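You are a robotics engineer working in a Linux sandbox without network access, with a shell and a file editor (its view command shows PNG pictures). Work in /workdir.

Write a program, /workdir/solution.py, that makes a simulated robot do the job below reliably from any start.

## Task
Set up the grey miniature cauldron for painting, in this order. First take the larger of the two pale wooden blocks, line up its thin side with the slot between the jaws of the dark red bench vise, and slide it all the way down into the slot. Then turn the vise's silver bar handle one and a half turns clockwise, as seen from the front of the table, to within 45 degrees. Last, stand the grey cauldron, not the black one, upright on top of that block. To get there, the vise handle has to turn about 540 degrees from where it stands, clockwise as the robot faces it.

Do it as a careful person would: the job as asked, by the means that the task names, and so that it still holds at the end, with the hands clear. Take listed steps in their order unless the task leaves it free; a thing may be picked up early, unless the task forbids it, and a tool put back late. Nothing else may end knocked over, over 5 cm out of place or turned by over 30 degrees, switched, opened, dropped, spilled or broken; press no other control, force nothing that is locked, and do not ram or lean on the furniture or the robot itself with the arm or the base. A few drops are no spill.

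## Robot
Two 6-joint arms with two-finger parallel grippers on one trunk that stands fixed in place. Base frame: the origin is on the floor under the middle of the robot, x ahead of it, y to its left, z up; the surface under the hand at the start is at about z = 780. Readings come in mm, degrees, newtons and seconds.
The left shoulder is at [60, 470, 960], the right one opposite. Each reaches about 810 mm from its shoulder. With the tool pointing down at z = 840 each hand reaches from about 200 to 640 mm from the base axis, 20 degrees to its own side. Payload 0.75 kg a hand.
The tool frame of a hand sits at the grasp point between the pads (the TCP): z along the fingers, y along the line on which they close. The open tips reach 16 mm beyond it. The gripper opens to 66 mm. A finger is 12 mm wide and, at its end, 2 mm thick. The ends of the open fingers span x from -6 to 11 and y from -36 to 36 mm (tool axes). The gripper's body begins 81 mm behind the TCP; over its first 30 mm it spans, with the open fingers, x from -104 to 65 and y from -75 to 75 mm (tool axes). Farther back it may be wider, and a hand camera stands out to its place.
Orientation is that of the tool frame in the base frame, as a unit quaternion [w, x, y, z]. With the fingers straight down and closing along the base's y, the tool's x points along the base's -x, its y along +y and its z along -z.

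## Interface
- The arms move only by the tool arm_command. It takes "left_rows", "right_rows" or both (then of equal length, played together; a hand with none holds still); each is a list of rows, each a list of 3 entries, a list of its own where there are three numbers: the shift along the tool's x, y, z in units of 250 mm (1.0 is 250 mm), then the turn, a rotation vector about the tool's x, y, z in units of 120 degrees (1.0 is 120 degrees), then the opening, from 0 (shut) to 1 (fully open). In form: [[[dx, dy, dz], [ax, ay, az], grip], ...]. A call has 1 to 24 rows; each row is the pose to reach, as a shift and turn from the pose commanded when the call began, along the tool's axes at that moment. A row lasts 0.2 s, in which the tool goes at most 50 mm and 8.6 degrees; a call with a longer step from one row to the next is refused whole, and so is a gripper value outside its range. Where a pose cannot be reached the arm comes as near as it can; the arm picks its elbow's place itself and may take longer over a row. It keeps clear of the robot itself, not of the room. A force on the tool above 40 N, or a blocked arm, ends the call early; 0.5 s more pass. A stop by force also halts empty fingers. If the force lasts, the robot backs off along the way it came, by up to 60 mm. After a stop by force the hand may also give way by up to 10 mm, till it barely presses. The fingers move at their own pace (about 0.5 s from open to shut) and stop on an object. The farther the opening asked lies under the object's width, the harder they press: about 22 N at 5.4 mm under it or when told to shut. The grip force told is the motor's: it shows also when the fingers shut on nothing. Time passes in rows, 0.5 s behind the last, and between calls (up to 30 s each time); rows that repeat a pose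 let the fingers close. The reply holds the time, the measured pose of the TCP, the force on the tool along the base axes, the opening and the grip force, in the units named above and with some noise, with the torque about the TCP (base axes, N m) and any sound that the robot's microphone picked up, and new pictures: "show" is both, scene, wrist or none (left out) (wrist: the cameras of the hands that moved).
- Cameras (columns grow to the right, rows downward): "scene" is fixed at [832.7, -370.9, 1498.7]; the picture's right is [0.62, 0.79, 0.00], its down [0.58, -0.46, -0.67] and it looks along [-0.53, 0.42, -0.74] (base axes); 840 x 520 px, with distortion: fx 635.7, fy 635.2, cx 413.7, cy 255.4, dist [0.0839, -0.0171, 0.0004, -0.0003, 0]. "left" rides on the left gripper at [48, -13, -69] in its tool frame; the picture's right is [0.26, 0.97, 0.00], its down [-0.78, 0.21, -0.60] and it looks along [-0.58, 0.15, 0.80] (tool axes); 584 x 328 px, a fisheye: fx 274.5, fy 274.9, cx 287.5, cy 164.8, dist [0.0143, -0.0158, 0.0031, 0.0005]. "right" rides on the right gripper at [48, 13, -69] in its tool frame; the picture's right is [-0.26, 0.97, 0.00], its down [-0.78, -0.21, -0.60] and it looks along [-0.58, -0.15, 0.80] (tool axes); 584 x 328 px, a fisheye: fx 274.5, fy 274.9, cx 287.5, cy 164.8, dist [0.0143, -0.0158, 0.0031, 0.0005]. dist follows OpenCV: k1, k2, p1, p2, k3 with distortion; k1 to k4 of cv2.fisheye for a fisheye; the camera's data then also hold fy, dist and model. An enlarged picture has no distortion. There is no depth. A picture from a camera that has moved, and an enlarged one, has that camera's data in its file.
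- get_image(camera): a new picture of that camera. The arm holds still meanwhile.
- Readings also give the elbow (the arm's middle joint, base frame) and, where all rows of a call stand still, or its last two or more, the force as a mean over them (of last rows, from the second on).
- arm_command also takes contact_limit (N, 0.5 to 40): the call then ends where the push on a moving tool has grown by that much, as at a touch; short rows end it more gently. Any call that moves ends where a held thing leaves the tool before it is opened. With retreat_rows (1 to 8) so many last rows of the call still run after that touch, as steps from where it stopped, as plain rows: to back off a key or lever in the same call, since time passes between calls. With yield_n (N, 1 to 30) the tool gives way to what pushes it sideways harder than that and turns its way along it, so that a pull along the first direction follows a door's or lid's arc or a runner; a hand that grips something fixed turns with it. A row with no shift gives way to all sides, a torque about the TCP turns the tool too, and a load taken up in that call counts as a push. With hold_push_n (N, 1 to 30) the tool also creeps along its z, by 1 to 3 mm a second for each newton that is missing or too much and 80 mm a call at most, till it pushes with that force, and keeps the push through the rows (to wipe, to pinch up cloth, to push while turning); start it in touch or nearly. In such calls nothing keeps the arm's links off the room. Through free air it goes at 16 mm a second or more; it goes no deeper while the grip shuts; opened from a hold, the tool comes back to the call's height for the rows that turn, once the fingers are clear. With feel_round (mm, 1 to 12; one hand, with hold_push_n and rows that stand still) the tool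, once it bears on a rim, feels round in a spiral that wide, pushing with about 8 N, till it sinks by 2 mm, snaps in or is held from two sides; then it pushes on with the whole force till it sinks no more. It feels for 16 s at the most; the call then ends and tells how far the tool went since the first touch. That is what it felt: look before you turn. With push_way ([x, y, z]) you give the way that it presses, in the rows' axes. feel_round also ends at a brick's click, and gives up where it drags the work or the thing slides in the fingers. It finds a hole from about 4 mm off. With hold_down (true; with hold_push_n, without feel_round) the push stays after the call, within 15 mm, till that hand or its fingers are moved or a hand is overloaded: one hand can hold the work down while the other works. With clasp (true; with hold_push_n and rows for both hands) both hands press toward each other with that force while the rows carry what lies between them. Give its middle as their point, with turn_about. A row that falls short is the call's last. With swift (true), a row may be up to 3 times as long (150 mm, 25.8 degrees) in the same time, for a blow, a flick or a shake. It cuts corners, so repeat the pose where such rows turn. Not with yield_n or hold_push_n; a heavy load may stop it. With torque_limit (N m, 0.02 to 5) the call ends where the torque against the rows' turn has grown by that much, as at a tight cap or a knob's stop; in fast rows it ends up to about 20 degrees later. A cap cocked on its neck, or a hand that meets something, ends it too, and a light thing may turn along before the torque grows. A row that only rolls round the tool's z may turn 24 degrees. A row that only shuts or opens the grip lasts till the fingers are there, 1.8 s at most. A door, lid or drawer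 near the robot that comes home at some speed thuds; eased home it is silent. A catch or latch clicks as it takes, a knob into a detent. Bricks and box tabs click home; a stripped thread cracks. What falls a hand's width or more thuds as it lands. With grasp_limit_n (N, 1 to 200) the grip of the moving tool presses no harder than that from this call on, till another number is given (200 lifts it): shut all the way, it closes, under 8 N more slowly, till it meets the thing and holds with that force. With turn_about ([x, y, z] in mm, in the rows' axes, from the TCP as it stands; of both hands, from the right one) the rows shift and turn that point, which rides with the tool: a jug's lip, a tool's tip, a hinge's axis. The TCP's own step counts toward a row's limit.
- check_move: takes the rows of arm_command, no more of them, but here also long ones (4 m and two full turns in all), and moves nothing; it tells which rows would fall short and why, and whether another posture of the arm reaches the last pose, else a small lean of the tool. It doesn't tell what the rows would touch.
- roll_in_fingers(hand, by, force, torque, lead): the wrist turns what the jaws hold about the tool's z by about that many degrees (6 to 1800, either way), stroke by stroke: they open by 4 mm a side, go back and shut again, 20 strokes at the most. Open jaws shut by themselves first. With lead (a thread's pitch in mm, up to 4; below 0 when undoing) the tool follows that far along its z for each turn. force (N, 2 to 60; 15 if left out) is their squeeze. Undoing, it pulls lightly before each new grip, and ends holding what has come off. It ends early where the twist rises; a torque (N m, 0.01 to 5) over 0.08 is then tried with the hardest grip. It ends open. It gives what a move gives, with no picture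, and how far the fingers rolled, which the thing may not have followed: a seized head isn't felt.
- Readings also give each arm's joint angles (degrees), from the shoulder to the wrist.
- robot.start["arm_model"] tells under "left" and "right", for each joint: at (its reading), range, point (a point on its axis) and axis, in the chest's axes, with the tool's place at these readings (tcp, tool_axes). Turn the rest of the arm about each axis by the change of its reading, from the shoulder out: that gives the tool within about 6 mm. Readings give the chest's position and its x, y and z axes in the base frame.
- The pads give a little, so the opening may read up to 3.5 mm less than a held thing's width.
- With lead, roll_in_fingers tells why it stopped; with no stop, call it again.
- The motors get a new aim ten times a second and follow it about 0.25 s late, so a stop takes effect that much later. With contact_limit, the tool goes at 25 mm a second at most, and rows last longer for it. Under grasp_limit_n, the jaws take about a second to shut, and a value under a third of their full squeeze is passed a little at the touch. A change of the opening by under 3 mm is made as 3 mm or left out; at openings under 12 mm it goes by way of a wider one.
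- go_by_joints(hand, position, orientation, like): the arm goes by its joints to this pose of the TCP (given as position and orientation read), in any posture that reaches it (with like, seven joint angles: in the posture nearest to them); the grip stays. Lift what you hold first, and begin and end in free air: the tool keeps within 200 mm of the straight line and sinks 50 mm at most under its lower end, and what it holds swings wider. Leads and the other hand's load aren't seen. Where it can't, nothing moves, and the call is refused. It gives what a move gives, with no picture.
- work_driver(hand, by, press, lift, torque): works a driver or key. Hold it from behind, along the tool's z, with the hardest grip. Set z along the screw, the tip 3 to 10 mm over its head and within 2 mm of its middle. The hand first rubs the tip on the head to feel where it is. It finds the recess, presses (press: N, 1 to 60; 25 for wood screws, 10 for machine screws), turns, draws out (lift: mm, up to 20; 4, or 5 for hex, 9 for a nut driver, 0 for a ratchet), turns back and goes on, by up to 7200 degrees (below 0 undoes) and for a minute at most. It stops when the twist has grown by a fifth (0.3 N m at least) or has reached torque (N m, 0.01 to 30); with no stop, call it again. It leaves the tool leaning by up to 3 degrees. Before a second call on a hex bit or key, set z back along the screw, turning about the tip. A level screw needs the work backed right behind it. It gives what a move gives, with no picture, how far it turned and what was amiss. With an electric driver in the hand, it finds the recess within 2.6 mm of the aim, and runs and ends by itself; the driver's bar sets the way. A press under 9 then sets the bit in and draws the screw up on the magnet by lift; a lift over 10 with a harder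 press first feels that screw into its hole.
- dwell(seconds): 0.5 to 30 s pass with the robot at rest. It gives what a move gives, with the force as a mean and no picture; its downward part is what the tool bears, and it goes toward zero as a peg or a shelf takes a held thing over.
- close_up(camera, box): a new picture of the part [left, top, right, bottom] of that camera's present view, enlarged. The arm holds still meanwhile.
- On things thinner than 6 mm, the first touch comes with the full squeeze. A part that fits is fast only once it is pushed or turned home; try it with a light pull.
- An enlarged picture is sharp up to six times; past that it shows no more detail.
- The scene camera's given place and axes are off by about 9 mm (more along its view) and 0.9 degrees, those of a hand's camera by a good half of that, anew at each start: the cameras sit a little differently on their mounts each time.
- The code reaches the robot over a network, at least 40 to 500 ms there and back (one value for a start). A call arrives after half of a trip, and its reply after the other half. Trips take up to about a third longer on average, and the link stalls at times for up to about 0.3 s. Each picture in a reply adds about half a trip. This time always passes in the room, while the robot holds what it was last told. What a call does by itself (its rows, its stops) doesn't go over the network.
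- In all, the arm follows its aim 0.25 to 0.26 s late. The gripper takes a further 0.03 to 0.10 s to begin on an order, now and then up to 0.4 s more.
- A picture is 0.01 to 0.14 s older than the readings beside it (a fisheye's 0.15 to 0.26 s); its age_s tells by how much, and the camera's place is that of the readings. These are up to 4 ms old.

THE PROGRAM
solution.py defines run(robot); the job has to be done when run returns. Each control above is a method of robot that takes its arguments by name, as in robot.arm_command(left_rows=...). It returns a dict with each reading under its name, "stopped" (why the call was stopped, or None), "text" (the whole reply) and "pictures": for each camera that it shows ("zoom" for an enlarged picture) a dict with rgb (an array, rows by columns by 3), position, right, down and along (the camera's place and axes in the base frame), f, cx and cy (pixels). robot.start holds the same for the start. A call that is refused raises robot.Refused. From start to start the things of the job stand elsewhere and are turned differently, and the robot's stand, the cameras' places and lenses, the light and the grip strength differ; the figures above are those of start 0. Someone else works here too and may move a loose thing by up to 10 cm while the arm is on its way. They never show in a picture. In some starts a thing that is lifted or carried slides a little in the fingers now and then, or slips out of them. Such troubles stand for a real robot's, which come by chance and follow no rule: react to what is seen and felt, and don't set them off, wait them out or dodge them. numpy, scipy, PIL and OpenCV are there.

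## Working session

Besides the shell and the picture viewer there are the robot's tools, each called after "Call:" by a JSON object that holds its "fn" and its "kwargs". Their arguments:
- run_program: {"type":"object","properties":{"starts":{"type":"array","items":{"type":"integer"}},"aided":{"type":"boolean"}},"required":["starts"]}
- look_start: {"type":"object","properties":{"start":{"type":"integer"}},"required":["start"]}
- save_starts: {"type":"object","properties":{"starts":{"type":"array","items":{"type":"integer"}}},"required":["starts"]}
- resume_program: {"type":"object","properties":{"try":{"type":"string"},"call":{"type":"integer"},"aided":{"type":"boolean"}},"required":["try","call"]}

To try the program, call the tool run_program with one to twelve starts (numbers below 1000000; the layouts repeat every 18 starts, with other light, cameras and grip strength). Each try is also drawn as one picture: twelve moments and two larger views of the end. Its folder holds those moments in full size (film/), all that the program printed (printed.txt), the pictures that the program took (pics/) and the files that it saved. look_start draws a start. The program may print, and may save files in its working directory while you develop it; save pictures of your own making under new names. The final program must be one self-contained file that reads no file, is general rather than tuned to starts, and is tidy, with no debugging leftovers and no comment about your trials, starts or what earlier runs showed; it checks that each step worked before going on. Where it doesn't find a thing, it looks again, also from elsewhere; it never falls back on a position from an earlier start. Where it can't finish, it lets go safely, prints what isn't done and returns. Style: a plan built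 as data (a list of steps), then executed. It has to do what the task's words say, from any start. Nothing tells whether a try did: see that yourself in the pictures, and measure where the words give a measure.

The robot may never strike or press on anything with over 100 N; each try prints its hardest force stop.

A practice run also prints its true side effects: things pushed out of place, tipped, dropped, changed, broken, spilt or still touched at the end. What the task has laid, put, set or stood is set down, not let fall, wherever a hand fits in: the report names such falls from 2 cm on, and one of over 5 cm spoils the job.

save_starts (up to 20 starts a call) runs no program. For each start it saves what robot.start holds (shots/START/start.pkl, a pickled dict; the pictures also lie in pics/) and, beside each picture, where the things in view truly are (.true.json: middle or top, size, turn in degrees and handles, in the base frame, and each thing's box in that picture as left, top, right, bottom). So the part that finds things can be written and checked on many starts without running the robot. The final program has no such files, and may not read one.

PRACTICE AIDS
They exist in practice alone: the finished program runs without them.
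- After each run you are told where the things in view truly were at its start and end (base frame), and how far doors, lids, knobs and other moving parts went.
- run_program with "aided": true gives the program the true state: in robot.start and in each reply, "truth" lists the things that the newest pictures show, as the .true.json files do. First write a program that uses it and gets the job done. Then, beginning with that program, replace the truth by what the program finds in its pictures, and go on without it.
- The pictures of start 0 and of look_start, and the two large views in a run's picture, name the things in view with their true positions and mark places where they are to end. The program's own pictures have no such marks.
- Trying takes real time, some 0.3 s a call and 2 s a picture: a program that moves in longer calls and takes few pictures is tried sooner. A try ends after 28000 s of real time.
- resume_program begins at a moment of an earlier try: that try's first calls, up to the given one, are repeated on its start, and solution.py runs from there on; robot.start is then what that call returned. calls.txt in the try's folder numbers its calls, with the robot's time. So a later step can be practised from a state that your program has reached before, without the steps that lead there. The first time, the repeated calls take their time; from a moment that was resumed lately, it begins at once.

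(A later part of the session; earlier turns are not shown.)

Call:
{"fn": "run_program", "kwargs": {"starts": [400001,411112,422223,433334,444445,455556,466667,477778,488889,500000,511111,522222]}}

```text
start 400001: the program ran to its end; ended at 238 s after 135 calls; force stops 0; side effects: none; picture: runs/029_start400001/film.png
truly, at the start (base frame, mm): wooden block middle [410.0, 150.0, 800.0], turned -90.0 degrees; vise jaws top [631.0, 120.0, 810.0], turned -90.0 degrees; vise handle middle [531.0, 120.0, 824.0], turned to 0.0 degrees (shut -1440.0, open 3720.0); miniature cauldron middle [410.0, 30.0, 804.0], turned -90.0 degrees; grey cauldron bail middle [428.0, 30.0, 813.0], turned to -115.0 degrees (shut -115.0, open 115.0); blank card tag middle [525.0, -65.0, 780.0], turned -87.0 degrees; wooden disc middle [538.0, 380.0, 785.0], turned -90.0 degrees; craft stick middle [559.0, 2.0, 781.0], turned 2.0 degrees; craft stick middle [555.0, 18.0, 781.0], turned 1.0 degrees; rubber stamp middle [600.0, -50.0, 818.0], turned -85.0 degrees; craft stick middle [559.0, 34.0, 781.0], turned -1.0 degrees; craft stick middle [555.0, 50.0, 781.0], turned -2.0 degrees; short dowel middle [600.0, 312.0, 784.0], turned 2.0 degrees; short dowel middle [606.0, 292.0, 784.0], turned -1.0 degrees; ink pad middle [595.0, -210.0, 788.0], turned -90.0 degrees; short dowel middle [612.0, 272.0, 784.0], turned -4.0 degrees
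truly, at the end (base frame, mm): wooden block middle [632.0, 120.0, 830.0], turned -90.0 degrees; vise jaws top [631.0, 120.0, 810.0], turned -90.0 degrees; vise handle middle [536.0, 120.0, 824.0], turned to 526.1 degrees (shut -1440.0, open 3720.0); miniature cauldron middle [637.0, 123.0, 874.0], turned -31.0 degrees; wooden disc middle [538.0, 380.0, 785.0], turned -90.0 degrees; right outlet switch middle [590.0, -335.0, 824.0], turned to 12.0 degrees (shut -12.0, open 12.0); ink pad middle [595.0, -210.0, 788.0], turned -90.0 degrees; short dowel middle [600.0, 312.0, 784.0], turned 2.0 degrees; short dowel middle [606.0, 292.0, 784.0], turned -1.0 degrees; short dowel middle [612.0, 272.0, 784.0], turned -4.0 degrees; grey cauldron bail middle [646.0, 138.0, 883.0], turned to -115.0 degrees (shut -115.0, open 115.0); vise jaw middle [609.0, 120.0, 824.0], slid to 4.4 (shut 31.0, open -12.0); blank card tag middle [525.0, -65.0, 780.0], turned -87.0 degrees; craft stick middle [555.0, 50.0, 781.0], turned -2.0 degrees; rubber stamp middle [600.0, -50.0, 818.0], turned -85.0 degrees; craft stick middle [559.0, 34.0, 781.0], turned -1.0 degrees
truly, parts that move: vise handle turns from -1440 (shut) to 3720 (open) degrees: 0 at the start, 0 to 535.8 on the way, 526.1 at the end; grey cauldron bail turns from -115 (shut) to 115 (open) degrees: -115 at the start, -115 to -115 on the way, -115 at the end; vise jaw slides from 31 (shut) to -12 (open) mm: 0 at the start, 0 to 4.5 on the way, 4.4 at the end; right outlet switch turns from -12 (shut) to 12 (open) degrees: 12 at the start, 12 to 12 on the way, 12 at the end; sanding disc turns from 0 (shut) to 360 (open) degrees: 0 at the start, 0 to 0 on the way, 0 at the end; turntable plate turns from 0 (shut) to 360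 (open) degrees: -0 at the start, -0 to -0 on the way, -0 at the end; sander switch turns from -12 (shut) to 12 (open) degrees: -12 at the start, -12 to -12 on the way, -12 at the end
Done. The handle has turned 526 degrees.
END 237.9 calls 135 cpu 76.4

start 411112: the program ran to its end; ended at 367 s after 182 calls; force stops 0; side effects: none; picture: runs/029_start411112/film.png
truly, at the start (base frame, mm): wooden block middle [410.0, 150.0, 800.0], turned -90.0 degrees; vise jaws top [631.0, 120.0, 810.0], turned -90.0 degrees; vise handle middle [531.0, 120.0, 824.0], turned to 0.0 degrees (shut -1440.0, open 3720.0); miniature cauldron middle [410.0, 30.0, 804.0], turned -90.0 degrees; grey cauldron bail middle [428.0, 30.0, 813.0], turned to -115.0 degrees (shut -115.0, open 115.0); blank card tag middle [525.0, -65.0, 780.0], turned -87.0 degrees; craft stick middle [559.0, 2.0, 781.0], turned 2.0 degrees; craft stick middle [555.0, 18.0, 781.0], turned 1.0 degrees; rubber stamp middle [600.0, -50.0, 818.0], turned -85.0 degrees; craft stick middle [559.0, 34.0, 781.0], turned -1.0 degrees; craft stick middle [555.0, 50.0, 781.0], turned -2.0 degrees; ink pad middle [595.0, -210.0, 788.0], turned -90.0 degrees; vise jaw middle [605.0, 120.0, 824.0], slid to 0.0 (shut 31.0, open -12.0); wooden disc middle [538.0, 380.0, 785.0], turned -90.0 degrees; short dowel middle [606.0, 292.0, 784.0], turned -1.0 degrees; short dowel middle [612.0, 272.0, 784.0], turned -4.0 degrees
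truly, at the end (base frame, mm): wooden block middle [632.0, 119.0, 830.0], turned -90.0 degrees; vise jaws top [631.0, 120.0, 810.0], turned -90.0 degrees; vise handle middle [536.0, 120.0, 824.0], turned to 530.4 degrees (shut -1440.0, open 3720.0); miniature cauldron middle [637.0, 125.0, 874.0], turned -32.0 degrees; right outlet switch middle [590.0, -335.0, 824.0], turned to 12.0 degrees (shut -12.0, open 12.0); wooden disc middle [538.0, 380.0, 785.0], turned -90.0 degrees; ink pad middle [595.0, -210.0, 788.0], turned -90.0 degrees; short dowel middle [600.0, 312.0, 784.0], turned 2.0 degrees; short dowel middle [606.0, 292.0, 784.0], turned -1.0 degrees; short dowel middle [612.0, 272.0, 784.0], turned -4.0 degrees; blank card tag middle [525.0, -65.0, 780.0], turned -87.0 degrees; grey cauldron bail middle [647.0, 140.0, 883.0], turned to -115.0 degrees (shut -115.0, open 115.0); vise jaw middle [609.0, 120.0, 824.0], slid to 4.4 (shut 31.0, open -12.0); craft stick middle [555.0, 50.0, 781.0], turned -2.0 degrees; rubber stamp middle [600.0, -50.0, 818.0], turned -85.0 degrees; craft stick middle [559.0, 34.0, 781.0], turned -1.0 degrees
truly, parts that move: vise handle turns from -1440 (shut) to 3720 (open) degrees: 0 at the start, 0 to 537.7 on the way, 530.4 at the end; grey cauldron bail turns from -115 (shut) to 115 (open) degrees: -115 at the start, -115 to -115 on the way, -115 at the end; vise jaw slides from 31 (shut) to -12 (open) mm: 0 at the start, 0 to 4.5 on the way, 4.4 at the end; sanding disc turns from 0 (shut) to 360 (open) degrees: 0 at the start, 0 to 0 on the way, 0 at the end; turntable plate turns from 0 (shut) to 360 (open) degrees: -0 at the start, -0 to -0 on the way, -0 at the end; sander switch turns from -12 (shut) to 12 (open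) degrees: -12 at the start, -12 to -12 on the way, -12 at the end; right outlet switch turns from -12 (shut) to 12 (open) degrees: 12 at the start, 12 to 12 on the way, 12 at the end
Done. The handle has turned 530 degrees.
END 366.6 calls 182 cpu 80.1

start 422223: the program ran to its end; ended at 289 s after 179 calls; force stops 0; side effects: none; picture: runs/029_start422223/film.png
truly, at the start (base frame, mm): wooden block middle [410.0, 150.0, 800.0], turned -90.0 degrees; vise jaws top [631.0, 120.0, 810.0], turned -90.0 degrees; vise handle middle [531.0, 120.0, 824.0], turned to 0.0 degrees (shut -1440.0, open 3720.0); miniature cauldron middle [410.0, 30.0, 804.0], turned -90.0 degrees; grey cauldron bail middle [428.0, 30.0, 813.0], turned to -115.0 degrees (shut -115.0, open 115.0); blank card tag middle [525.0, -65.0, 780.0], turned -87.0 degrees; wooden disc middle [538.0, 380.0, 785.0], turned -90.0 degrees; craft stick middle [559.0, 2.0, 781.0], turned 2.0 degrees; craft stick middle [555.0, 18.0, 781.0], turned 1.0 degrees; rubber stamp middle [600.0, -50.0, 818.0], turned -85.0 degrees; craft stick middle [559.0, 34.0, 781.0], turned -1.0 degrees; craft stick middle [555.0, 50.0, 781.0], turned -2.0 degrees; short dowel middle [600.0, 312.0, 784.0], turned 2.0 degrees; ink pad middle [595.0, -210.0, 788.0], turned -90.0 degrees; short dowel middle [606.0, 292.0, 784.0], turned -1.0 degrees; short dowel middle [612.0, 272.0, 784.0], turned -4.0 degrees
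truly, at the end (base frame, mm): wooden block middle [632.0, 118.0, 830.0], turned -90.0 degrees; vise jaws top [631.0, 120.0, 810.0], turned -90.0 degrees; vise handle middle [536.0, 120.0, 824.0], turned to 526.2 degrees (shut -1440.0, open 3720.0); miniature cauldron middle [637.0, 118.0, 874.0], turned -28.0 degrees; right outlet switch middle [590.0, -335.0, 824.0], turned to 12.0 degrees (shut -12.0, open 12.0); wooden disc middle [538.0, 380.0, 785.0], turned -90.0 degrees; ink pad middle [595.0, -210.0, 788.0], turned -90.0 degrees; short dowel middle [600.0, 312.0, 784.0], turned 2.0 degrees; short dowel middle [606.0, 292.0, 784.0], turned -1.0 degrees; short dowel middle [612.0, 272.0, 784.0], turned -4.0 degrees; grey cauldron bail middle [645.0, 134.0, 883.0], turned to -115.0 degrees (shut -115.0, open 115.0); vise jaw middle [609.0, 120.0, 824.0], slid to 4.4 (shut 31.0, open -12.0); blank card tag middle [525.0, -65.0, 780.0], turned -87.0 degrees; craft stick middle [555.0, 50.0, 781.0], turned -2.0 degrees; rubber stamp middle [600.0, -50.0, 818.0], turned -85.0 degrees; craft stick middle [559.0, 34.0, 781.0], turned -1.0 degrees
truly, parts that move: vise handle turns from -1440 (shut) to 3720 (open) degrees: 0 at the start, 0 to 534.7 on the way, 526.2 at the end; grey cauldron bail turns from -115 (shut) to 115 (open) degrees: -115 at the start, -115 to -115 on the way, -115 at the end; right outlet switch turns from -12 (shut) to 12 (open) degrees: 12 at the start, 12 to 12 on the way, 12 at the end; vise jaw slides from 31 (shut) to -12 (open) mm: 0 at the start, 0 to 4.5 on the way, 4.4 at the end; sanding disc turns from 0 (shut) to 360 (open) degrees: 0 at the start, 0 to 0 on the way, 0 at the end; turntable plate turns from 0 (shut) to 360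 (open) degrees: -0 at the start, -0 to -0 on the way, -0 at the end; sander switch turns from -12 (shut) to 12 (open) degrees: -12 at the start, -12 to -12 on the way, -12 at the end
Done. The handle has turned 526 degrees.
END 289.1 calls 179 cpu 77.8

start 433334: the program ran to its end; ended at 251 s after 139 calls; force stops 0; side effects: none; picture: runs/029_start433334/film.png
truly, at the start (base frame, mm): wooden block middle [410.0, 150.0, 800.0], turned -90.0 degrees; vise jaws top [631.0, 120.0, 810.0], turned -90.0 degrees; vise handle middle [531.0, 120.0, 824.0], turned to 0.0 degrees (shut -1440.0, open 3720.0); miniature cauldron middle [410.0, 30.0, 804.0], turned -90.0 degrees; grey cauldron bail middle [428.0, 30.0, 813.0], turned to -115.0 degrees (shut -115.0, open 115.0); wooden disc middle [538.0, 380.0, 785.0], turned -90.0 degrees; blank card tag middle [525.0, -65.0, 780.0], turned -87.0 degrees; short dowel middle [600.0, 312.0, 784.0], turned 2.0 degrees; short dowel middle [606.0, 292.0, 784.0], turned -1.0 degrees; short dowel middle [612.0, 272.0, 784.0], turned -4.0 degrees; vise jaw middle [605.0, 120.0, 824.0], slid to 0.0 (shut 31.0, open -12.0); craft stick middle [555.0, 18.0, 781.0], turned 1.0 degrees; craft stick middle [559.0, 2.0, 781.0], turned 2.0 degrees; craft stick middle [559.0, 34.0, 781.0], turned -1.0 degrees; craft stick middle [555.0, 50.0, 781.0], turned -2.0 degrees; rubber stamp middle [600.0, -50.0, 818.0], turned -85.0 degrees
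truly, at the end (base frame, mm): wooden block middle [634.0, 118.0, 830.0], turned -89.0 degrees; vise jaws top [631.0, 120.0, 810.0], turned -90.0 degrees; vise handle middle [536.0, 120.0, 824.0], turned to 536.0 degrees (shut -1440.0, open 3720.0); miniature cauldron middle [638.0, 118.0, 874.0], turned -29.0 degrees; wooden disc middle [538.0, 380.0, 785.0], turned -90.0 degrees; right outlet switch middle [590.0, -335.0, 824.0], turned to 12.0 degrees (shut -12.0, open 12.0); ink pad middle [595.0, -210.0, 788.0], turned -90.0 degrees; short dowel middle [600.0, 312.0, 784.0], turned 2.0 degrees; short dowel middle [606.0, 292.0, 784.0], turned -1.0 degrees; short dowel middle [612.0, 272.0, 784.0], turned -4.0 degrees; grey cauldron bail middle [646.0, 134.0, 883.0], turned to -115.0 degrees (shut -115.0, open 115.0); vise jaw middle [609.0, 120.0, 824.0], slid to 4.5 (shut 31.0, open -12.0); blank card tag middle [525.0, -65.0, 780.0], turned -87.0 degrees; craft stick middle [555.0, 50.0, 781.0], turned -2.0 degrees; rubber stamp middle [600.0, -50.0, 818.0], turned -85.0 degrees; craft stick middle [559.0, 34.0, 781.0], turned -1.0 degrees
truly, parts that move: vise handle turns from -1440 (shut) to 3720 (open) degrees: 0 at the start, 0 to 537 on the way, 536 at the end; grey cauldron bail turns from -115 (shut) to 115 (open) degrees: -115 at the start, -115 to -115 on the way, -115 at the end; vise jaw slides from 31 (shut) to -12 (open) mm: 0 at the start, 0 to 4.5 on the way, 4.5 at the end; right outlet switch turns from -12 (shut) to 12 (open) degrees: 12 at the start, 12 to 12 on the way, 12 at the end; sanding disc turns from 0 (shut) to 360 (open) degrees: 0 at the start, 0 to 0 on the way, 0 at the end; turntable plate turns from 0 (shut) to 360 (open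) degrees: -0 at the start, -0 to -0 on the way, -0 at the end; sander switch turns from -12 (shut) to 12 (open) degrees: -12 at the start, -12 to -12 on the way, -12 at the end
Done. The handle has turned 536 degrees.
END 251.1 calls 139 cpu 74.7

start 444445: the program ran to its end; ended at 262 s after 146 calls; force stops 0; side effects: none; picture: runs/029_start444445/film.png
truly, at the start (base frame, mm): wooden block middle [410.0, -50.0, 800.0], turned -90.0 degrees; vise jaws top [631.0, -80.0, 810.0], turned -90.0 degrees; vise handle middle [531.0, -80.0, 824.0], turned to 0.0 degrees (shut -1440.0, open 3720.0); miniature cauldron middle [410.0, -170.0, 804.0], turned -90.0 degrees; grey cauldron bail middle [428.0, -170.0, 813.0], turned to -115.0 degrees (shut -115.0, open 115.0); wooden disc middle [538.0, 180.0, 785.0], turned -90.0 degrees; blank card tag middle [525.0, -265.0, 780.0], turned -87.0 degrees; short dowel middle [600.0, 112.0, 784.0], turned 2.0 degrees; short dowel middle [606.0, 92.0, 784.0], turned -1.0 degrees; craft stick middle [555.0, -182.0, 781.0], turned 1.0 degrees; craft stick middle [559.0, -198.0, 781.0], turned 2.0 degrees; short dowel middle [612.0, 72.0, 784.0], turned -4.0 degrees; craft stick middle [559.0, -166.0, 781.0], turned -1.0 degrees; craft stick middle [555.0, -150.0, 781.0], turned -2.0 degrees; rubber stamp middle [600.0, -250.0, 818.0], turned -85.0 degrees; vise jaw middle [605.0, -80.0, 824.0], slid to 0.0 (shut 31.0, open -12.0)
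truly, at the end (base frame, mm): wooden block middle [632.0, -77.0, 830.0], turned -90.0 degrees; vise jaws top [631.0, -80.0, 810.0], turned -90.0 degrees; vise handle middle [536.0, -80.0, 824.0], turned to 550.0 degrees (shut -1440.0, open 3720.0); miniature cauldron middle [634.0, -77.0, 874.0], turned -151.0 degrees; blank card tag middle [525.0, -265.0, 780.0], turned -87.0 degrees; wooden disc middle [538.0, 180.0, 785.0], turned -90.0 degrees; rubber stamp middle [600.0, -250.0, 818.0], turned -85.0 degrees; craft stick middle [559.0, -198.0, 781.0], turned 2.0 degrees; craft stick middle [555.0, -182.0, 781.0], turned 1.0 degrees; ink pad middle [595.0, -410.0, 788.0], turned -90.0 degrees; craft stick middle [559.0, -166.0, 781.0], turned -1.0 degrees; craft stick middle [555.0, -150.0, 781.0], turned -2.0 degrees; right outlet switch middle [590.0, -535.0, 824.0], turned to 12.0 degrees (shut -12.0, open 12.0); short dowel middle [600.0, 112.0, 784.0], turned 2.0 degrees; grey cauldron bail middle [643.0, -92.0, 883.0], turned to -115.0 degrees (shut -115.0, open 115.0); vise jaw middle [610.0, -80.0, 824.0], slid to 4.6 (shut 31.0, open -12.0)
truly, parts that move: vise handle turns from -1440 (shut) to 3720 (open) degrees: 0 at the start, 0 to 550 on the way, 550 at the end; grey cauldron bail turns from -115 (shut) to 115 (open) degrees: -115 at the start, -115 to -115 on the way, -115 at the end; vise jaw slides from 31 (shut) to -12 (open) mm: 0 at the start, 0 to 4.6 on the way, 4.6 at the end; turntable plate turns from 0 (shut) to 360 (open) degrees: -0 at the start, -0 to -0 on the way, -0 at the end; sanding disc turns from 0 (shut) to 360 (open) degrees: 0 at the start, 0 to 0 on the way, 0 at the end; right outlet switch turns from -12 (shut)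 to 12 (open) degrees: 12 at the start, 12 to 12 on the way, 12 at the end
Done. The handle has turned 550 degrees.
END 262.1 calls 146 cpu 70.9

start 455556: the program ran to its end; ended at 273 s after 136 calls; force stops 0; side effects: none; picture: runs/029_start455556/film.png
truly, at the start (base frame, mm): wooden block middle [410.0, -50.0, 800.0], turned -90.0 degrees; vise jaws top [631.0, -80.0, 810.0], turned -90.0 degrees; vise handle middle [531.0, -80.0, 824.0], turned to 0.0 degrees (shut -1440.0, open 3720.0); miniature cauldron middle [410.0, -170.0, 804.0], turned -90.0 degrees; grey cauldron bail middle [428.0, -170.0, 813.0], turned to -115.0 degrees (shut -115.0, open 115.0); wooden disc middle [538.0, 180.0, 785.0], turned -90.0 degrees; blank card tag middle [525.0, -265.0, 780.0], turned -87.0 degrees; short dowel middle [600.0, 112.0, 784.0], turned 2.0 degrees; short dowel middle [606.0, 92.0, 784.0], turned -1.0 degrees; rubber stamp middle [600.0, -250.0, 818.0], turned -85.0 degrees; craft stick middle [559.0, -198.0, 781.0], turned 2.0 degrees; short dowel middle [612.0, 72.0, 784.0], turned -4.0 degrees; craft stick middle [555.0, -182.0, 781.0], turned 1.0 degrees; ink pad middle [595.0, -410.0, 788.0], turned -90.0 degrees; craft stick middle [559.0, -166.0, 781.0], turned -1.0 degrees; craft stick middle [555.0, -150.0, 781.0], turned -2.0 degrees
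truly, at the end (base frame, mm): wooden block middle [632.0, -80.0, 830.0], turned -90.0 degrees; vise jaws top [631.0, -80.0, 810.0], turned -90.0 degrees; vise handle middle [536.0, -80.0, 824.0], turned to 546.6 degrees (shut -1440.0, open 3720.0); miniature cauldron middle [635.0, -78.0, 874.0], turned -137.0 degrees; blank card tag middle [525.0, -265.0, 780.0], turned -87.0 degrees; wooden disc middle [538.0, 180.0, 785.0], turned -90.0 degrees; rubber stamp middle [600.0, -250.0, 818.0], turned -85.0 degrees; craft stick middle [559.0, -198.0, 781.0], turned 2.0 degrees; craft stick middle [555.0, -182.0, 781.0], turned 1.0 degrees; ink pad middle [595.0, -410.0, 788.0], turned -90.0 degrees; craft stick middle [559.0, -166.0, 781.0], turned -1.0 degrees; craft stick middle [555.0, -150.0, 781.0], turned -2.0 degrees; short dowel middle [600.0, 112.0, 784.0], turned 2.0 degrees; grey cauldron bail middle [647.0, -91.0, 883.0], turned to -115.0 degrees (shut -115.0, open 115.0); vise jaw middle [610.0, -80.0, 824.0], slid to 4.6 (shut 31.0, open -12.0); short dowel middle [606.0, 92.0, 784.0], turned -1.0 degrees
truly, parts that move: vise handle turns from -1440 (shut) to 3720 (open) degrees: 0 at the start, 0 to 546.6 on the way, 546.6 at the end; grey cauldron bail turns from -115 (shut) to 115 (open) degrees: -115 at the start, -115 to -115 on the way, -115 at the end; vise jaw slides from 31 (shut) to -12 (open) mm: 0 at the start, 0 to 4.6 on the way, 4.6 at the end; turntable plate turns from 0 (shut) to 360 (open) degrees: -0 at the start, -0 to -0 on the way, -0 at the end; sanding disc turns from 0 (shut) to 360 (open) degrees: 0 at the start, 0 to 0 on the way, 0 at the end; right outlet switch turns from -12 (shut) to 12 (open) degrees: 12 at the start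, 12 to 12 on the way, 12 at the end
Done. The handle has turned 547 degrees.
END 272.7 calls 136 cpu 75.5

start 466667: the program ran to its end; ended at 309 s after 182 calls; force stops 0; side effects: none; picture: runs/029_start466667/film.png
truly, at the start (base frame, mm): wooden block middle [410.0, 150.0, 800.0], turned -90.0 degrees; vise jaws top [631.0, 120.0, 810.0], turned -90.0 degrees; vise handle middle [531.0, 120.0, 824.0], turned to 0.0 degrees (shut -1440.0, open 3720.0); miniature cauldron middle [410.0, 30.0, 804.0], turned -90.0 degrees; grey cauldron bail middle [428.0, 30.0, 813.0], turned to -115.0 degrees (shut -115.0, open 115.0); blank card tag middle [525.0, -65.0, 780.0], turned -87.0 degrees; craft stick middle [559.0, 2.0, 781.0], turned 2.0 degrees; rubber stamp middle [600.0, -50.0, 818.0], turned -85.0 degrees; craft stick middle [555.0, 18.0, 781.0], turned 1.0 degrees; craft stick middle [559.0, 34.0, 781.0], turned -1.0 degrees; craft stick middle [555.0, 50.0, 781.0], turned -2.0 degrees; ink pad middle [595.0, -210.0, 788.0], turned -90.0 degrees; wooden disc middle [538.0, 380.0, 785.0], turned -90.0 degrees; vise jaw middle [605.0, 120.0, 824.0], slid to 0.0 (shut 31.0, open -12.0); short dowel middle [600.0, 312.0, 784.0], turned 2.0 degrees; short dowel middle [606.0, 292.0, 784.0], turned -1.0 degrees
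truly, at the end (base frame, mm): wooden block middle [633.0, 119.0, 830.0], turned -89.0 degrees; vise jaws top [631.0, 120.0, 810.0], turned -90.0 degrees; vise handle middle [536.0, 120.0, 824.0], turned to 552.1 degrees (shut -1440.0, open 3720.0); miniature cauldron middle [630.0, 120.0, 874.0], turned -88.0 degrees; right outlet switch middle [590.0, -335.0, 824.0], turned to 12.0 degrees (shut -12.0, open 12.0); wooden disc middle [538.0, 380.0, 785.0], turned -90.0 degrees; ink pad middle [595.0, -210.0, 788.0], turned -90.0 degrees; short dowel middle [600.0, 312.0, 784.0], turned 2.0 degrees; short dowel middle [606.0, 292.0, 784.0], turned -1.0 degrees; short dowel middle [612.0, 272.0, 784.0], turned -4.0 degrees; vise jaw middle [610.0, 120.0, 824.0], slid to 4.6 (shut 31.0, open -12.0); grey cauldron bail middle [648.0, 120.0, 883.0], turned to -115.0 degrees (shut -115.0, open 115.0); blank card tag middle [525.0, -65.0, 780.0], turned -87.0 degrees; craft stick middle [555.0, 50.0, 781.0], turned -2.0 degrees; rubber stamp middle [600.0, -50.0, 818.0], turned -85.0 degrees; craft stick middle [559.0, 34.0, 781.0], turned -1.0 degrees
truly, parts that move: vise handle turns from -1440 (shut) to 3720 (open) degrees: 0 at the start, 0 to 552.1 on the way, 552.1 at the end; grey cauldron bail turns from -115 (shut) to 115 (open) degrees: -115 at the start, -115 to -115 on the way, -115 at the end; vise jaw slides from 31 (shut) to -12 (open) mm: 0 at the start, 0 to 4.6 on the way, 4.6 at the end; right outlet switch turns from -12 (shut) to 12 (open) degrees: 12 at the start, 12 to 12 on the way, 12 at the end; sanding disc turns from 0 (shut) to 360 (open) degrees: 0 at the start, 0 to 0 on the way, 0 at the end; turntable plate turns from 0 (shut) to 360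 (open) degrees: -0 at the start, -0 to -0 on the way, -0 at the end; sander switch turns from -12 (shut) to 12 (open) degrees: -12 at the start, -12 to -12 on the way, -12 at the end
Done. The handle has turned 552 degrees.
END 308.8 calls 182 cpu 89.5

start 477778: the program ran to its end; ended at 249 s after 140 calls; force stops 0; side effects: none; picture: runs/029_start477778/film.png
truly, at the start (base frame, mm): wooden block middle [410.0, -50.0, 800.0], turned -90.0 degrees; vise jaws top [631.0, -80.0, 810.0], turned -90.0 degrees; vise handle middle [531.0, -80.0, 824.0], turned to 0.0 degrees (shut -1440.0, open 3720.0); miniature cauldron middle [410.0, -170.0, 804.0], turned -90.0 degrees; grey cauldron bail middle [428.0, -170.0, 813.0], turned to -115.0 degrees (shut -115.0, open 115.0); blank card tag middle [525.0, -265.0, 780.0], turned -87.0 degrees; rubber stamp middle [600.0, -250.0, 818.0], turned -85.0 degrees; wooden disc middle [538.0, 180.0, 785.0], turned -90.0 degrees; ink pad middle [595.0, -410.0, 788.0], turned -90.0 degrees; craft stick middle [559.0, -198.0, 781.0], turned 2.0 degrees; craft stick middle [555.0, -182.0, 781.0], turned 1.0 degrees; short dowel middle [600.0, 112.0, 784.0], turned 2.0 degrees; short dowel middle [606.0, 92.0, 784.0], turned -1.0 degrees; vise jaw middle [605.0, -80.0, 824.0], slid to 0.0 (shut 31.0, open -12.0); craft stick middle [559.0, -166.0, 781.0], turned -1.0 degrees; short dowel middle [612.0, 72.0, 784.0], turned -4.0 degrees
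truly, at the end (base frame, mm): wooden block middle [632.0, -80.0, 830.0], turned -90.0 degrees; vise jaws top [631.0, -80.0, 810.0], turned -90.0 degrees; vise handle middle [536.0, -80.0, 824.0], turned to 552.1 degrees (shut -1440.0, open 3720.0); miniature cauldron middle [635.0, -76.0, 874.0], turned -149.0 degrees; blank card tag middle [525.0, -265.0, 780.0], turned -87.0 degrees; wooden disc middle [538.0, 180.0, 785.0], turned -90.0 degrees; rubber stamp middle [600.0, -250.0, 818.0], turned -85.0 degrees; craft stick middle [559.0, -198.0, 781.0], turned 2.0 degrees; craft stick middle [555.0, -182.0, 781.0], turned 1.0 degrees; ink pad middle [595.0, -410.0, 788.0], turned -90.0 degrees; craft stick middle [559.0, -166.0, 781.0], turned -1.0 degrees; craft stick middle [555.0, -150.0, 781.0], turned -2.0 degrees; grey cauldron bail middle [644.0, -91.0, 883.0], turned to -115.0 degrees (shut -115.0, open 115.0); vise jaw middle [610.0, -80.0, 824.0], slid to 4.6 (shut 31.0, open -12.0); short dowel middle [600.0, 112.0, 784.0], turned 2.0 degrees; wooden cube middle [615.0, 515.0, 795.0], turned -105.0 degrees
truly, parts that move: vise handle turns from -1440 (shut) to 3720 (open) degrees: 0 at the start, 0 to 552.1 on the way, 552.1 at the end; grey cauldron bail turns from -115 (shut) to 115 (open) degrees: -115 at the start, -115 to -115 on the way, -115 at the end; vise jaw slides from 31 (shut) to -12 (open) mm: 0 at the start, 0 to 4.6 on the way, 4.6 at the end; right outlet switch turns from -12 (shut) to 12 (open) degrees: 12 at the start, 12 to 12 on the way, 12 at the end; turntable plate turns from 0 (shut) to 360 (open) degrees: -0 at the start, -0 to -0 on the way, -0 at the end; sanding disc turns from 0 (shut) to 360 (open) degrees: 0 at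 the start, 0 to 0 on the way, 0 at the end
Done. The handle has turned 552 degrees.
END 249.4 calls 140 cpu 78.5

start 488889: the program ran to its end; ended at 278 s after 141 calls; force stops 0; side effects: none; picture: runs/029_start488889/film.png
truly, at the start (base frame, mm): wooden block middle [410.0, -50.0, 800.0], turned -90.0 degrees; vise jaws top [631.0, -80.0, 810.0], turned -90.0 degrees; vise handle middle [531.0, -80.0, 824.0], turned to 0.0 degrees (shut -1440.0, open 3720.0); miniature cauldron middle [410.0, -170.0, 804.0], turned -90.0 degrees; grey cauldron bail middle [428.0, -170.0, 813.0], turned to -115.0 degrees (shut -115.0, open 115.0); blank card tag middle [525.0, -265.0, 780.0], turned -87.0 degrees; ink pad middle [595.0, -410.0, 788.0], turned -90.0 degrees; rubber stamp middle [600.0, -250.0, 818.0], turned -85.0 degrees; wooden disc middle [538.0, 180.0, 785.0], turned -90.0 degrees; right outlet switch middle [590.0, -535.0, 824.0], turned to 12.0 degrees (shut -12.0, open 12.0); craft stick middle [559.0, -198.0, 781.0], turned 2.0 degrees; vise jaw middle [605.0, -80.0, 824.0], slid to 0.0 (shut 31.0, open -12.0); craft stick middle [555.0, -182.0, 781.0], turned 1.0 degrees; short dowel middle [600.0, 112.0, 784.0], turned 2.0 degrees; short dowel middle [606.0, 92.0, 784.0], turned -1.0 degrees; short dowel middle [612.0, 72.0, 784.0], turned -4.0 degrees
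truly, at the end (base frame, mm): wooden block middle [632.0, -80.0, 830.0], turned -90.0 degrees; vise jaws top [631.0, -80.0, 810.0], turned -90.0 degrees; vise handle middle [536.0, -80.0, 824.0], turned to 550.1 degrees (shut -1440.0, open 3720.0); miniature cauldron middle [635.0, -78.0, 874.0], turned -148.0 degrees; blank card tag middle [525.0, -265.0, 780.0], turned -87.0 degrees; wooden disc middle [538.0, 180.0, 785.0], turned -90.0 degrees; rubber stamp middle [600.0, -250.0, 818.0], turned -85.0 degrees; craft stick middle [559.0, -198.0, 781.0], turned 2.0 degrees; ink pad middle [595.0, -410.0, 788.0], turned -90.0 degrees; craft stick middle [555.0, -182.0, 781.0], turned 1.0 degrees; craft stick middle [559.0, -166.0, 781.0], turned -1.0 degrees; craft stick middle [555.0, -150.0, 781.0], turned -2.0 degrees; right outlet switch middle [590.0, -535.0, 824.0], turned to 12.0 degrees (shut -12.0, open 12.0); grey cauldron bail middle [644.0, -93.0, 883.0], turned to -115.0 degrees (shut -115.0, open 115.0); short dowel middle [600.0, 112.0, 784.0], turned 2.0 degrees; vise jaw middle [610.0, -80.0, 824.0], slid to 4.6 (shut 31.0, open -12.0)
truly, parts that move: vise handle turns from -1440 (shut) to 3720 (open) degrees: 0 at the start, 0 to 550.1 on the way, 550.1 at the end; grey cauldron bail turns from -115 (shut) to 115 (open) degrees: -115 at the start, -115 to -115 on the way, -115 at the end; right outlet switch turns from -12 (shut) to 12 (open) degrees: 12 at the start, 12 to 12 on the way, 12 at the end; vise jaw slides from 31 (shut) to -12 (open) mm: 0 at the start, 0 to 4.6 on the way, 4.6 at the end; turntable plate turns from 0 (shut) to 360 (open) degrees: -0 at the start, -0 to -0 on the way, -0 at the end; sanding disc turns from 0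 (shut) to 360 (open) degrees: 0 at the start, 0 to 0 on the way, 0 at the end
Done. The handle has turned 550 degrees.
END 278.3 calls 141 cpu 80.9

start 500000: the program ran to its end; ended at 255 s after 142 calls; force stops 0; side effects: none; picture: runs/029_start500000/film.png
truly, at the start (base frame, mm): wooden block middle [410.0, -50.0, 800.0], turned -90.0 degrees; vise jaws top [631.0, -80.0, 810.0], turned -90.0 degrees; vise handle middle [531.0, -80.0, 824.0], turned to 0.0 degrees (shut -1440.0, open 3720.0); miniature cauldron middle [410.0, -170.0, 804.0], turned -90.0 degrees; wooden disc middle [538.0, 180.0, 785.0], turned -90.0 degrees; grey cauldron bail middle [428.0, -170.0, 813.0], turned to -115.0 degrees (shut -115.0, open 115.0); short dowel middle [600.0, 112.0, 784.0], turned 2.0 degrees; short dowel middle [606.0, 92.0, 784.0], turned -1.0 degrees; short dowel middle [612.0, 72.0, 784.0], turned -4.0 degrees; vise jaw middle [605.0, -80.0, 824.0], slid to 0.0 (shut 31.0, open -12.0); craft stick middle [555.0, -150.0, 781.0], turned -2.0 degrees; craft stick middle [559.0, -166.0, 781.0], turned -1.0 degrees; craft stick middle [555.0, -182.0, 781.0], turned 1.0 degrees; craft stick middle [559.0, -198.0, 781.0], turned 2.0 degrees; blank card tag middle [525.0, -265.0, 780.0], turned -87.0 degrees; bamboo skewer middle [725.0, 136.0, 784.0], turned 1.0 degrees
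truly, at the end (base frame, mm): wooden block middle [632.0, -80.0, 830.0], turned -90.0 degrees; vise jaws top [631.0, -80.0, 810.0], turned -90.0 degrees; vise handle middle [536.0, -80.0, 824.0], turned to 546.0 degrees (shut -1440.0, open 3720.0); miniature cauldron middle [634.0, -77.0, 874.0], turned -151.0 degrees; blank card tag middle [525.0, -265.0, 780.0], turned -87.0 degrees; wooden disc middle [538.0, 180.0, 785.0], turned -90.0 degrees; rubber stamp middle [600.0, -250.0, 818.0], turned -85.0 degrees; craft stick middle [559.0, -198.0, 781.0], turned 2.0 degrees; ink pad middle [595.0, -410.0, 788.0], turned -90.0 degrees; craft stick middle [555.0, -182.0, 781.0], turned 1.0 degrees; craft stick middle [559.0, -166.0, 781.0], turned -1.0 degrees; craft stick middle [555.0, -150.0, 781.0], turned -2.0 degrees; short dowel middle [600.0, 112.0, 784.0], turned 2.0 degrees; grey cauldron bail middle [643.0, -93.0, 883.0], turned to -115.0 degrees (shut -115.0, open 115.0); wooden cube middle [615.0, 515.0, 795.0], turned -105.0 degrees; vise jaw middle [610.0, -80.0, 824.0], slid to 4.6 (shut 31.0, open -12.0)
truly, parts that move: vise handle turns from -1440 (shut) to 3720 (open) degrees: 0 at the start, 0 to 546 on the way, 546 at the end; grey cauldron bail turns from -115 (shut) to 115 (open) degrees: -115 at the start, -115 to -115 on the way, -115 at the end; vise jaw slides from 31 (shut) to -12 (open) mm: 0 at the start, 0 to 4.6 on the way, 4.6 at the end; turntable plate turns from 0 (shut) to 360 (open) degrees: -0 at the start, -0 to -0 on the way, -0 at the end; sanding disc turns from 0 (shut) to 360 (open) degrees: 0 at the start, 0 to 0 on the way, 0 at the end; right outlet switch turns from -12 (shut) to 12 (open) degrees: 12 at the start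, 12 to 12 on the way, 12 at the end
Done. The handle has turned 546 degrees.
END 255.0 calls 142 cpu 78.7

start 511111: the program ran to its end; ended at 294 s after 139 calls; force stops 0; side effects: none; picture: runs/029_start511111/film.png
truly, at the start (base frame, mm): wooden block middle [410.0, 150.0, 800.0], turned -90.0 degrees; vise jaws top [631.0, 120.0, 810.0], turned -90.0 degrees; vise handle middle [531.0, 120.0, 824.0], turned to 0.0 degrees (shut -1440.0, open 3720.0); miniature cauldron middle [410.0, 30.0, 804.0], turned -90.0 degrees; grey cauldron bail middle [428.0, 30.0, 813.0], turned to -115.0 degrees (shut -115.0, open 115.0); blank card tag middle [525.0, -65.0, 780.0], turned -87.0 degrees; craft stick middle [555.0, 18.0, 781.0], turned 1.0 degrees; craft stick middle [559.0, 2.0, 781.0], turned 2.0 degrees; craft stick middle [559.0, 34.0, 781.0], turned -1.0 degrees; craft stick middle [555.0, 50.0, 781.0], turned -2.0 degrees; rubber stamp middle [600.0, -50.0, 818.0], turned -85.0 degrees; wooden disc middle [538.0, 380.0, 785.0], turned -90.0 degrees; vise jaw middle [605.0, 120.0, 824.0], slid to 0.0 (shut 31.0, open -12.0); ink pad middle [595.0, -210.0, 788.0], turned -90.0 degrees; short dowel middle [600.0, 312.0, 784.0], turned 2.0 degrees; short dowel middle [606.0, 292.0, 784.0], turned -1.0 degrees
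truly, at the end (base frame, mm): wooden block middle [632.0, 120.0, 830.0], turned -90.0 degrees; vise jaws top [631.0, 120.0, 810.0], turned -90.0 degrees; vise handle middle [536.0, 120.0, 824.0], turned to 527.0 degrees (shut -1440.0, open 3720.0); miniature cauldron middle [636.0, 117.0, 874.0], turned -38.0 degrees; wooden disc middle [538.0, 380.0, 785.0], turned -90.0 degrees; right outlet switch middle [590.0, -335.0, 824.0], turned to 12.0 degrees (shut -12.0, open 12.0); ink pad middle [595.0, -210.0, 788.0], turned -90.0 degrees; short dowel middle [600.0, 312.0, 784.0], turned 2.0 degrees; short dowel middle [606.0, 292.0, 784.0], turned -1.0 degrees; short dowel middle [612.0, 272.0, 784.0], turned -4.0 degrees; grey cauldron bail middle [647.0, 131.0, 883.0], turned to -115.0 degrees (shut -115.0, open 115.0); vise jaw middle [609.0, 120.0, 824.0], slid to 4.4 (shut 31.0, open -12.0); blank card tag middle [525.0, -65.0, 780.0], turned -87.0 degrees; craft stick middle [555.0, 50.0, 781.0], turned -2.0 degrees; craft stick middle [559.0, 34.0, 781.0], turned -1.0 degrees; rubber stamp middle [600.0, -50.0, 818.0], turned -85.0 degrees
truly, parts that move: vise handle turns from -1440 (shut) to 3720 (open) degrees: 0 at the start, 0 to 534.5 on the way, 527 at the end; grey cauldron bail turns from -115 (shut) to 115 (open) degrees: -115 at the start, -115 to -115 on the way, -115 at the end; vise jaw slides from 31 (shut) to -12 (open) mm: 0 at the start, 0 to 4.5 on the way, 4.4 at the end; right outlet switch turns from -12 (shut) to 12 (open) degrees: 12 at the start, 12 to 12 on the way, 12 at the end; sanding disc turns from 0 (shut) to 360 (open) degrees: 0 at the start, 0 to 0 on the way, 0 at the end; turntable plate turns from 0 (shut) to 360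 (open) degrees: -0 at the start, -0 to -0 on the way, -0 at the end; sander switch turns from -12 (shut) to 12 (open) degrees: -12 at the start, -12 to -12 on the way, -12 at the end
Done. The handle has turned 527 degrees.
END 293.4 calls 139 cpu 73.2

start 522222: the program ran to its end; ended at 290 s after 155 calls; force stops 0; side effects: none; picture: runs/029_start522222/film.png
truly, at the start (base frame, mm): wooden block middle [410.0, 150.0, 800.0], turned -90.0 degrees; vise jaws top [631.0, 120.0, 810.0], turned -90.0 degrees; vise handle middle [531.0, 120.0, 824.0], turned to 0.0 degrees (shut -1440.0, open 3720.0); miniature cauldron middle [410.0, 30.0, 804.0], turned -90.0 degrees; grey cauldron bail middle [428.0, 30.0, 813.0], turned to -115.0 degrees (shut -115.0, open 115.0); wooden disc middle [538.0, 380.0, 785.0], turned -90.0 degrees; blank card tag middle [525.0, -65.0, 780.0], turned -87.0 degrees; vise jaw middle [605.0, 120.0, 824.0], slid to 0.0 (shut 31.0, open -12.0); short dowel middle [600.0, 312.0, 784.0], turned 2.0 degrees; short dowel middle [606.0, 292.0, 784.0], turned -1.0 degrees; short dowel middle [612.0, 272.0, 784.0], turned -4.0 degrees; craft stick middle [559.0, 2.0, 781.0], turned 2.0 degrees; craft stick middle [555.0, 18.0, 781.0], turned 1.0 degrees; craft stick middle [559.0, 34.0, 781.0], turned -1.0 degrees; craft stick middle [555.0, 50.0, 781.0], turned -2.0 degrees; rubber stamp middle [600.0, -50.0, 818.0], turned -85.0 degrees
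truly, at the end (base frame, mm): wooden block middle [632.0, 120.0, 830.0], turned -90.0 degrees; vise jaws top [631.0, 120.0, 810.0], turned -90.0 degrees; vise handle middle [536.0, 120.0, 824.0], turned to 526.4 degrees (shut -1440.0, open 3720.0); miniature cauldron middle [629.0, 120.0, 874.0], turned -90.0 degrees; wooden disc middle [538.0, 380.0, 785.0], turned -90.0 degrees; right outlet switch middle [590.0, -335.0, 824.0], turned to 12.0 degrees (shut -12.0, open 12.0); ink pad middle [595.0, -210.0, 788.0], turned -90.0 degrees; short dowel middle [600.0, 312.0, 784.0], turned 2.0 degrees; short dowel middle [606.0, 292.0, 784.0], turned -1.0 degrees; short dowel middle [612.0, 272.0, 784.0], turned -4.0 degrees; vise jaw middle [609.0, 120.0, 824.0], slid to 4.4 (shut 31.0, open -12.0); blank card tag middle [525.0, -65.0, 780.0], turned -87.0 degrees; grey cauldron bail middle [646.0, 120.0, 883.0], turned to -115.0 degrees (shut -115.0, open 115.0); craft stick middle [555.0, 50.0, 781.0], turned -2.0 degrees; rubber stamp middle [600.0, -50.0, 818.0], turned -85.0 degrees; craft stick middle [559.0, 34.0, 781.0], turned -1.0 degrees
truly, parts that move: vise handle turns from -1440 (shut) to 3720 (open) degrees: 0 at the start, 0 to 535.5 on the way, 526.4 at the end; grey cauldron bail turns from -115 (shut) to 115 (open) degrees: -115 at the start, -115 to -115 on the way, -115 at the end; vise jaw slides from 31 (shut) to -12 (open) mm: 0 at the start, 0 to 4.5 on the way, 4.4 at the end; right outlet switch turns from -12 (shut) to 12 (open) degrees: 12 at the start, 12 to 12 on the way, 12 at the end; sanding disc turns from 0 (shut) to 360 (open) degrees: 0 at the start, 0 to 0 on the way, 0 at the end; turntable plate turns from 0 (shut) to 360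 (open) degrees: -0 at the start, -0 to -0 on the way, -0 at the end; sander switch turns from -12 (shut) to 12 (open) degrees: -12 at the start, -12 to -12 on the way, -12 at the end
Setback: the cauldron is no longer where it was.
Done. The handle has turned 526 degrees.
END 289.7 calls 155 cpu 91.2
```

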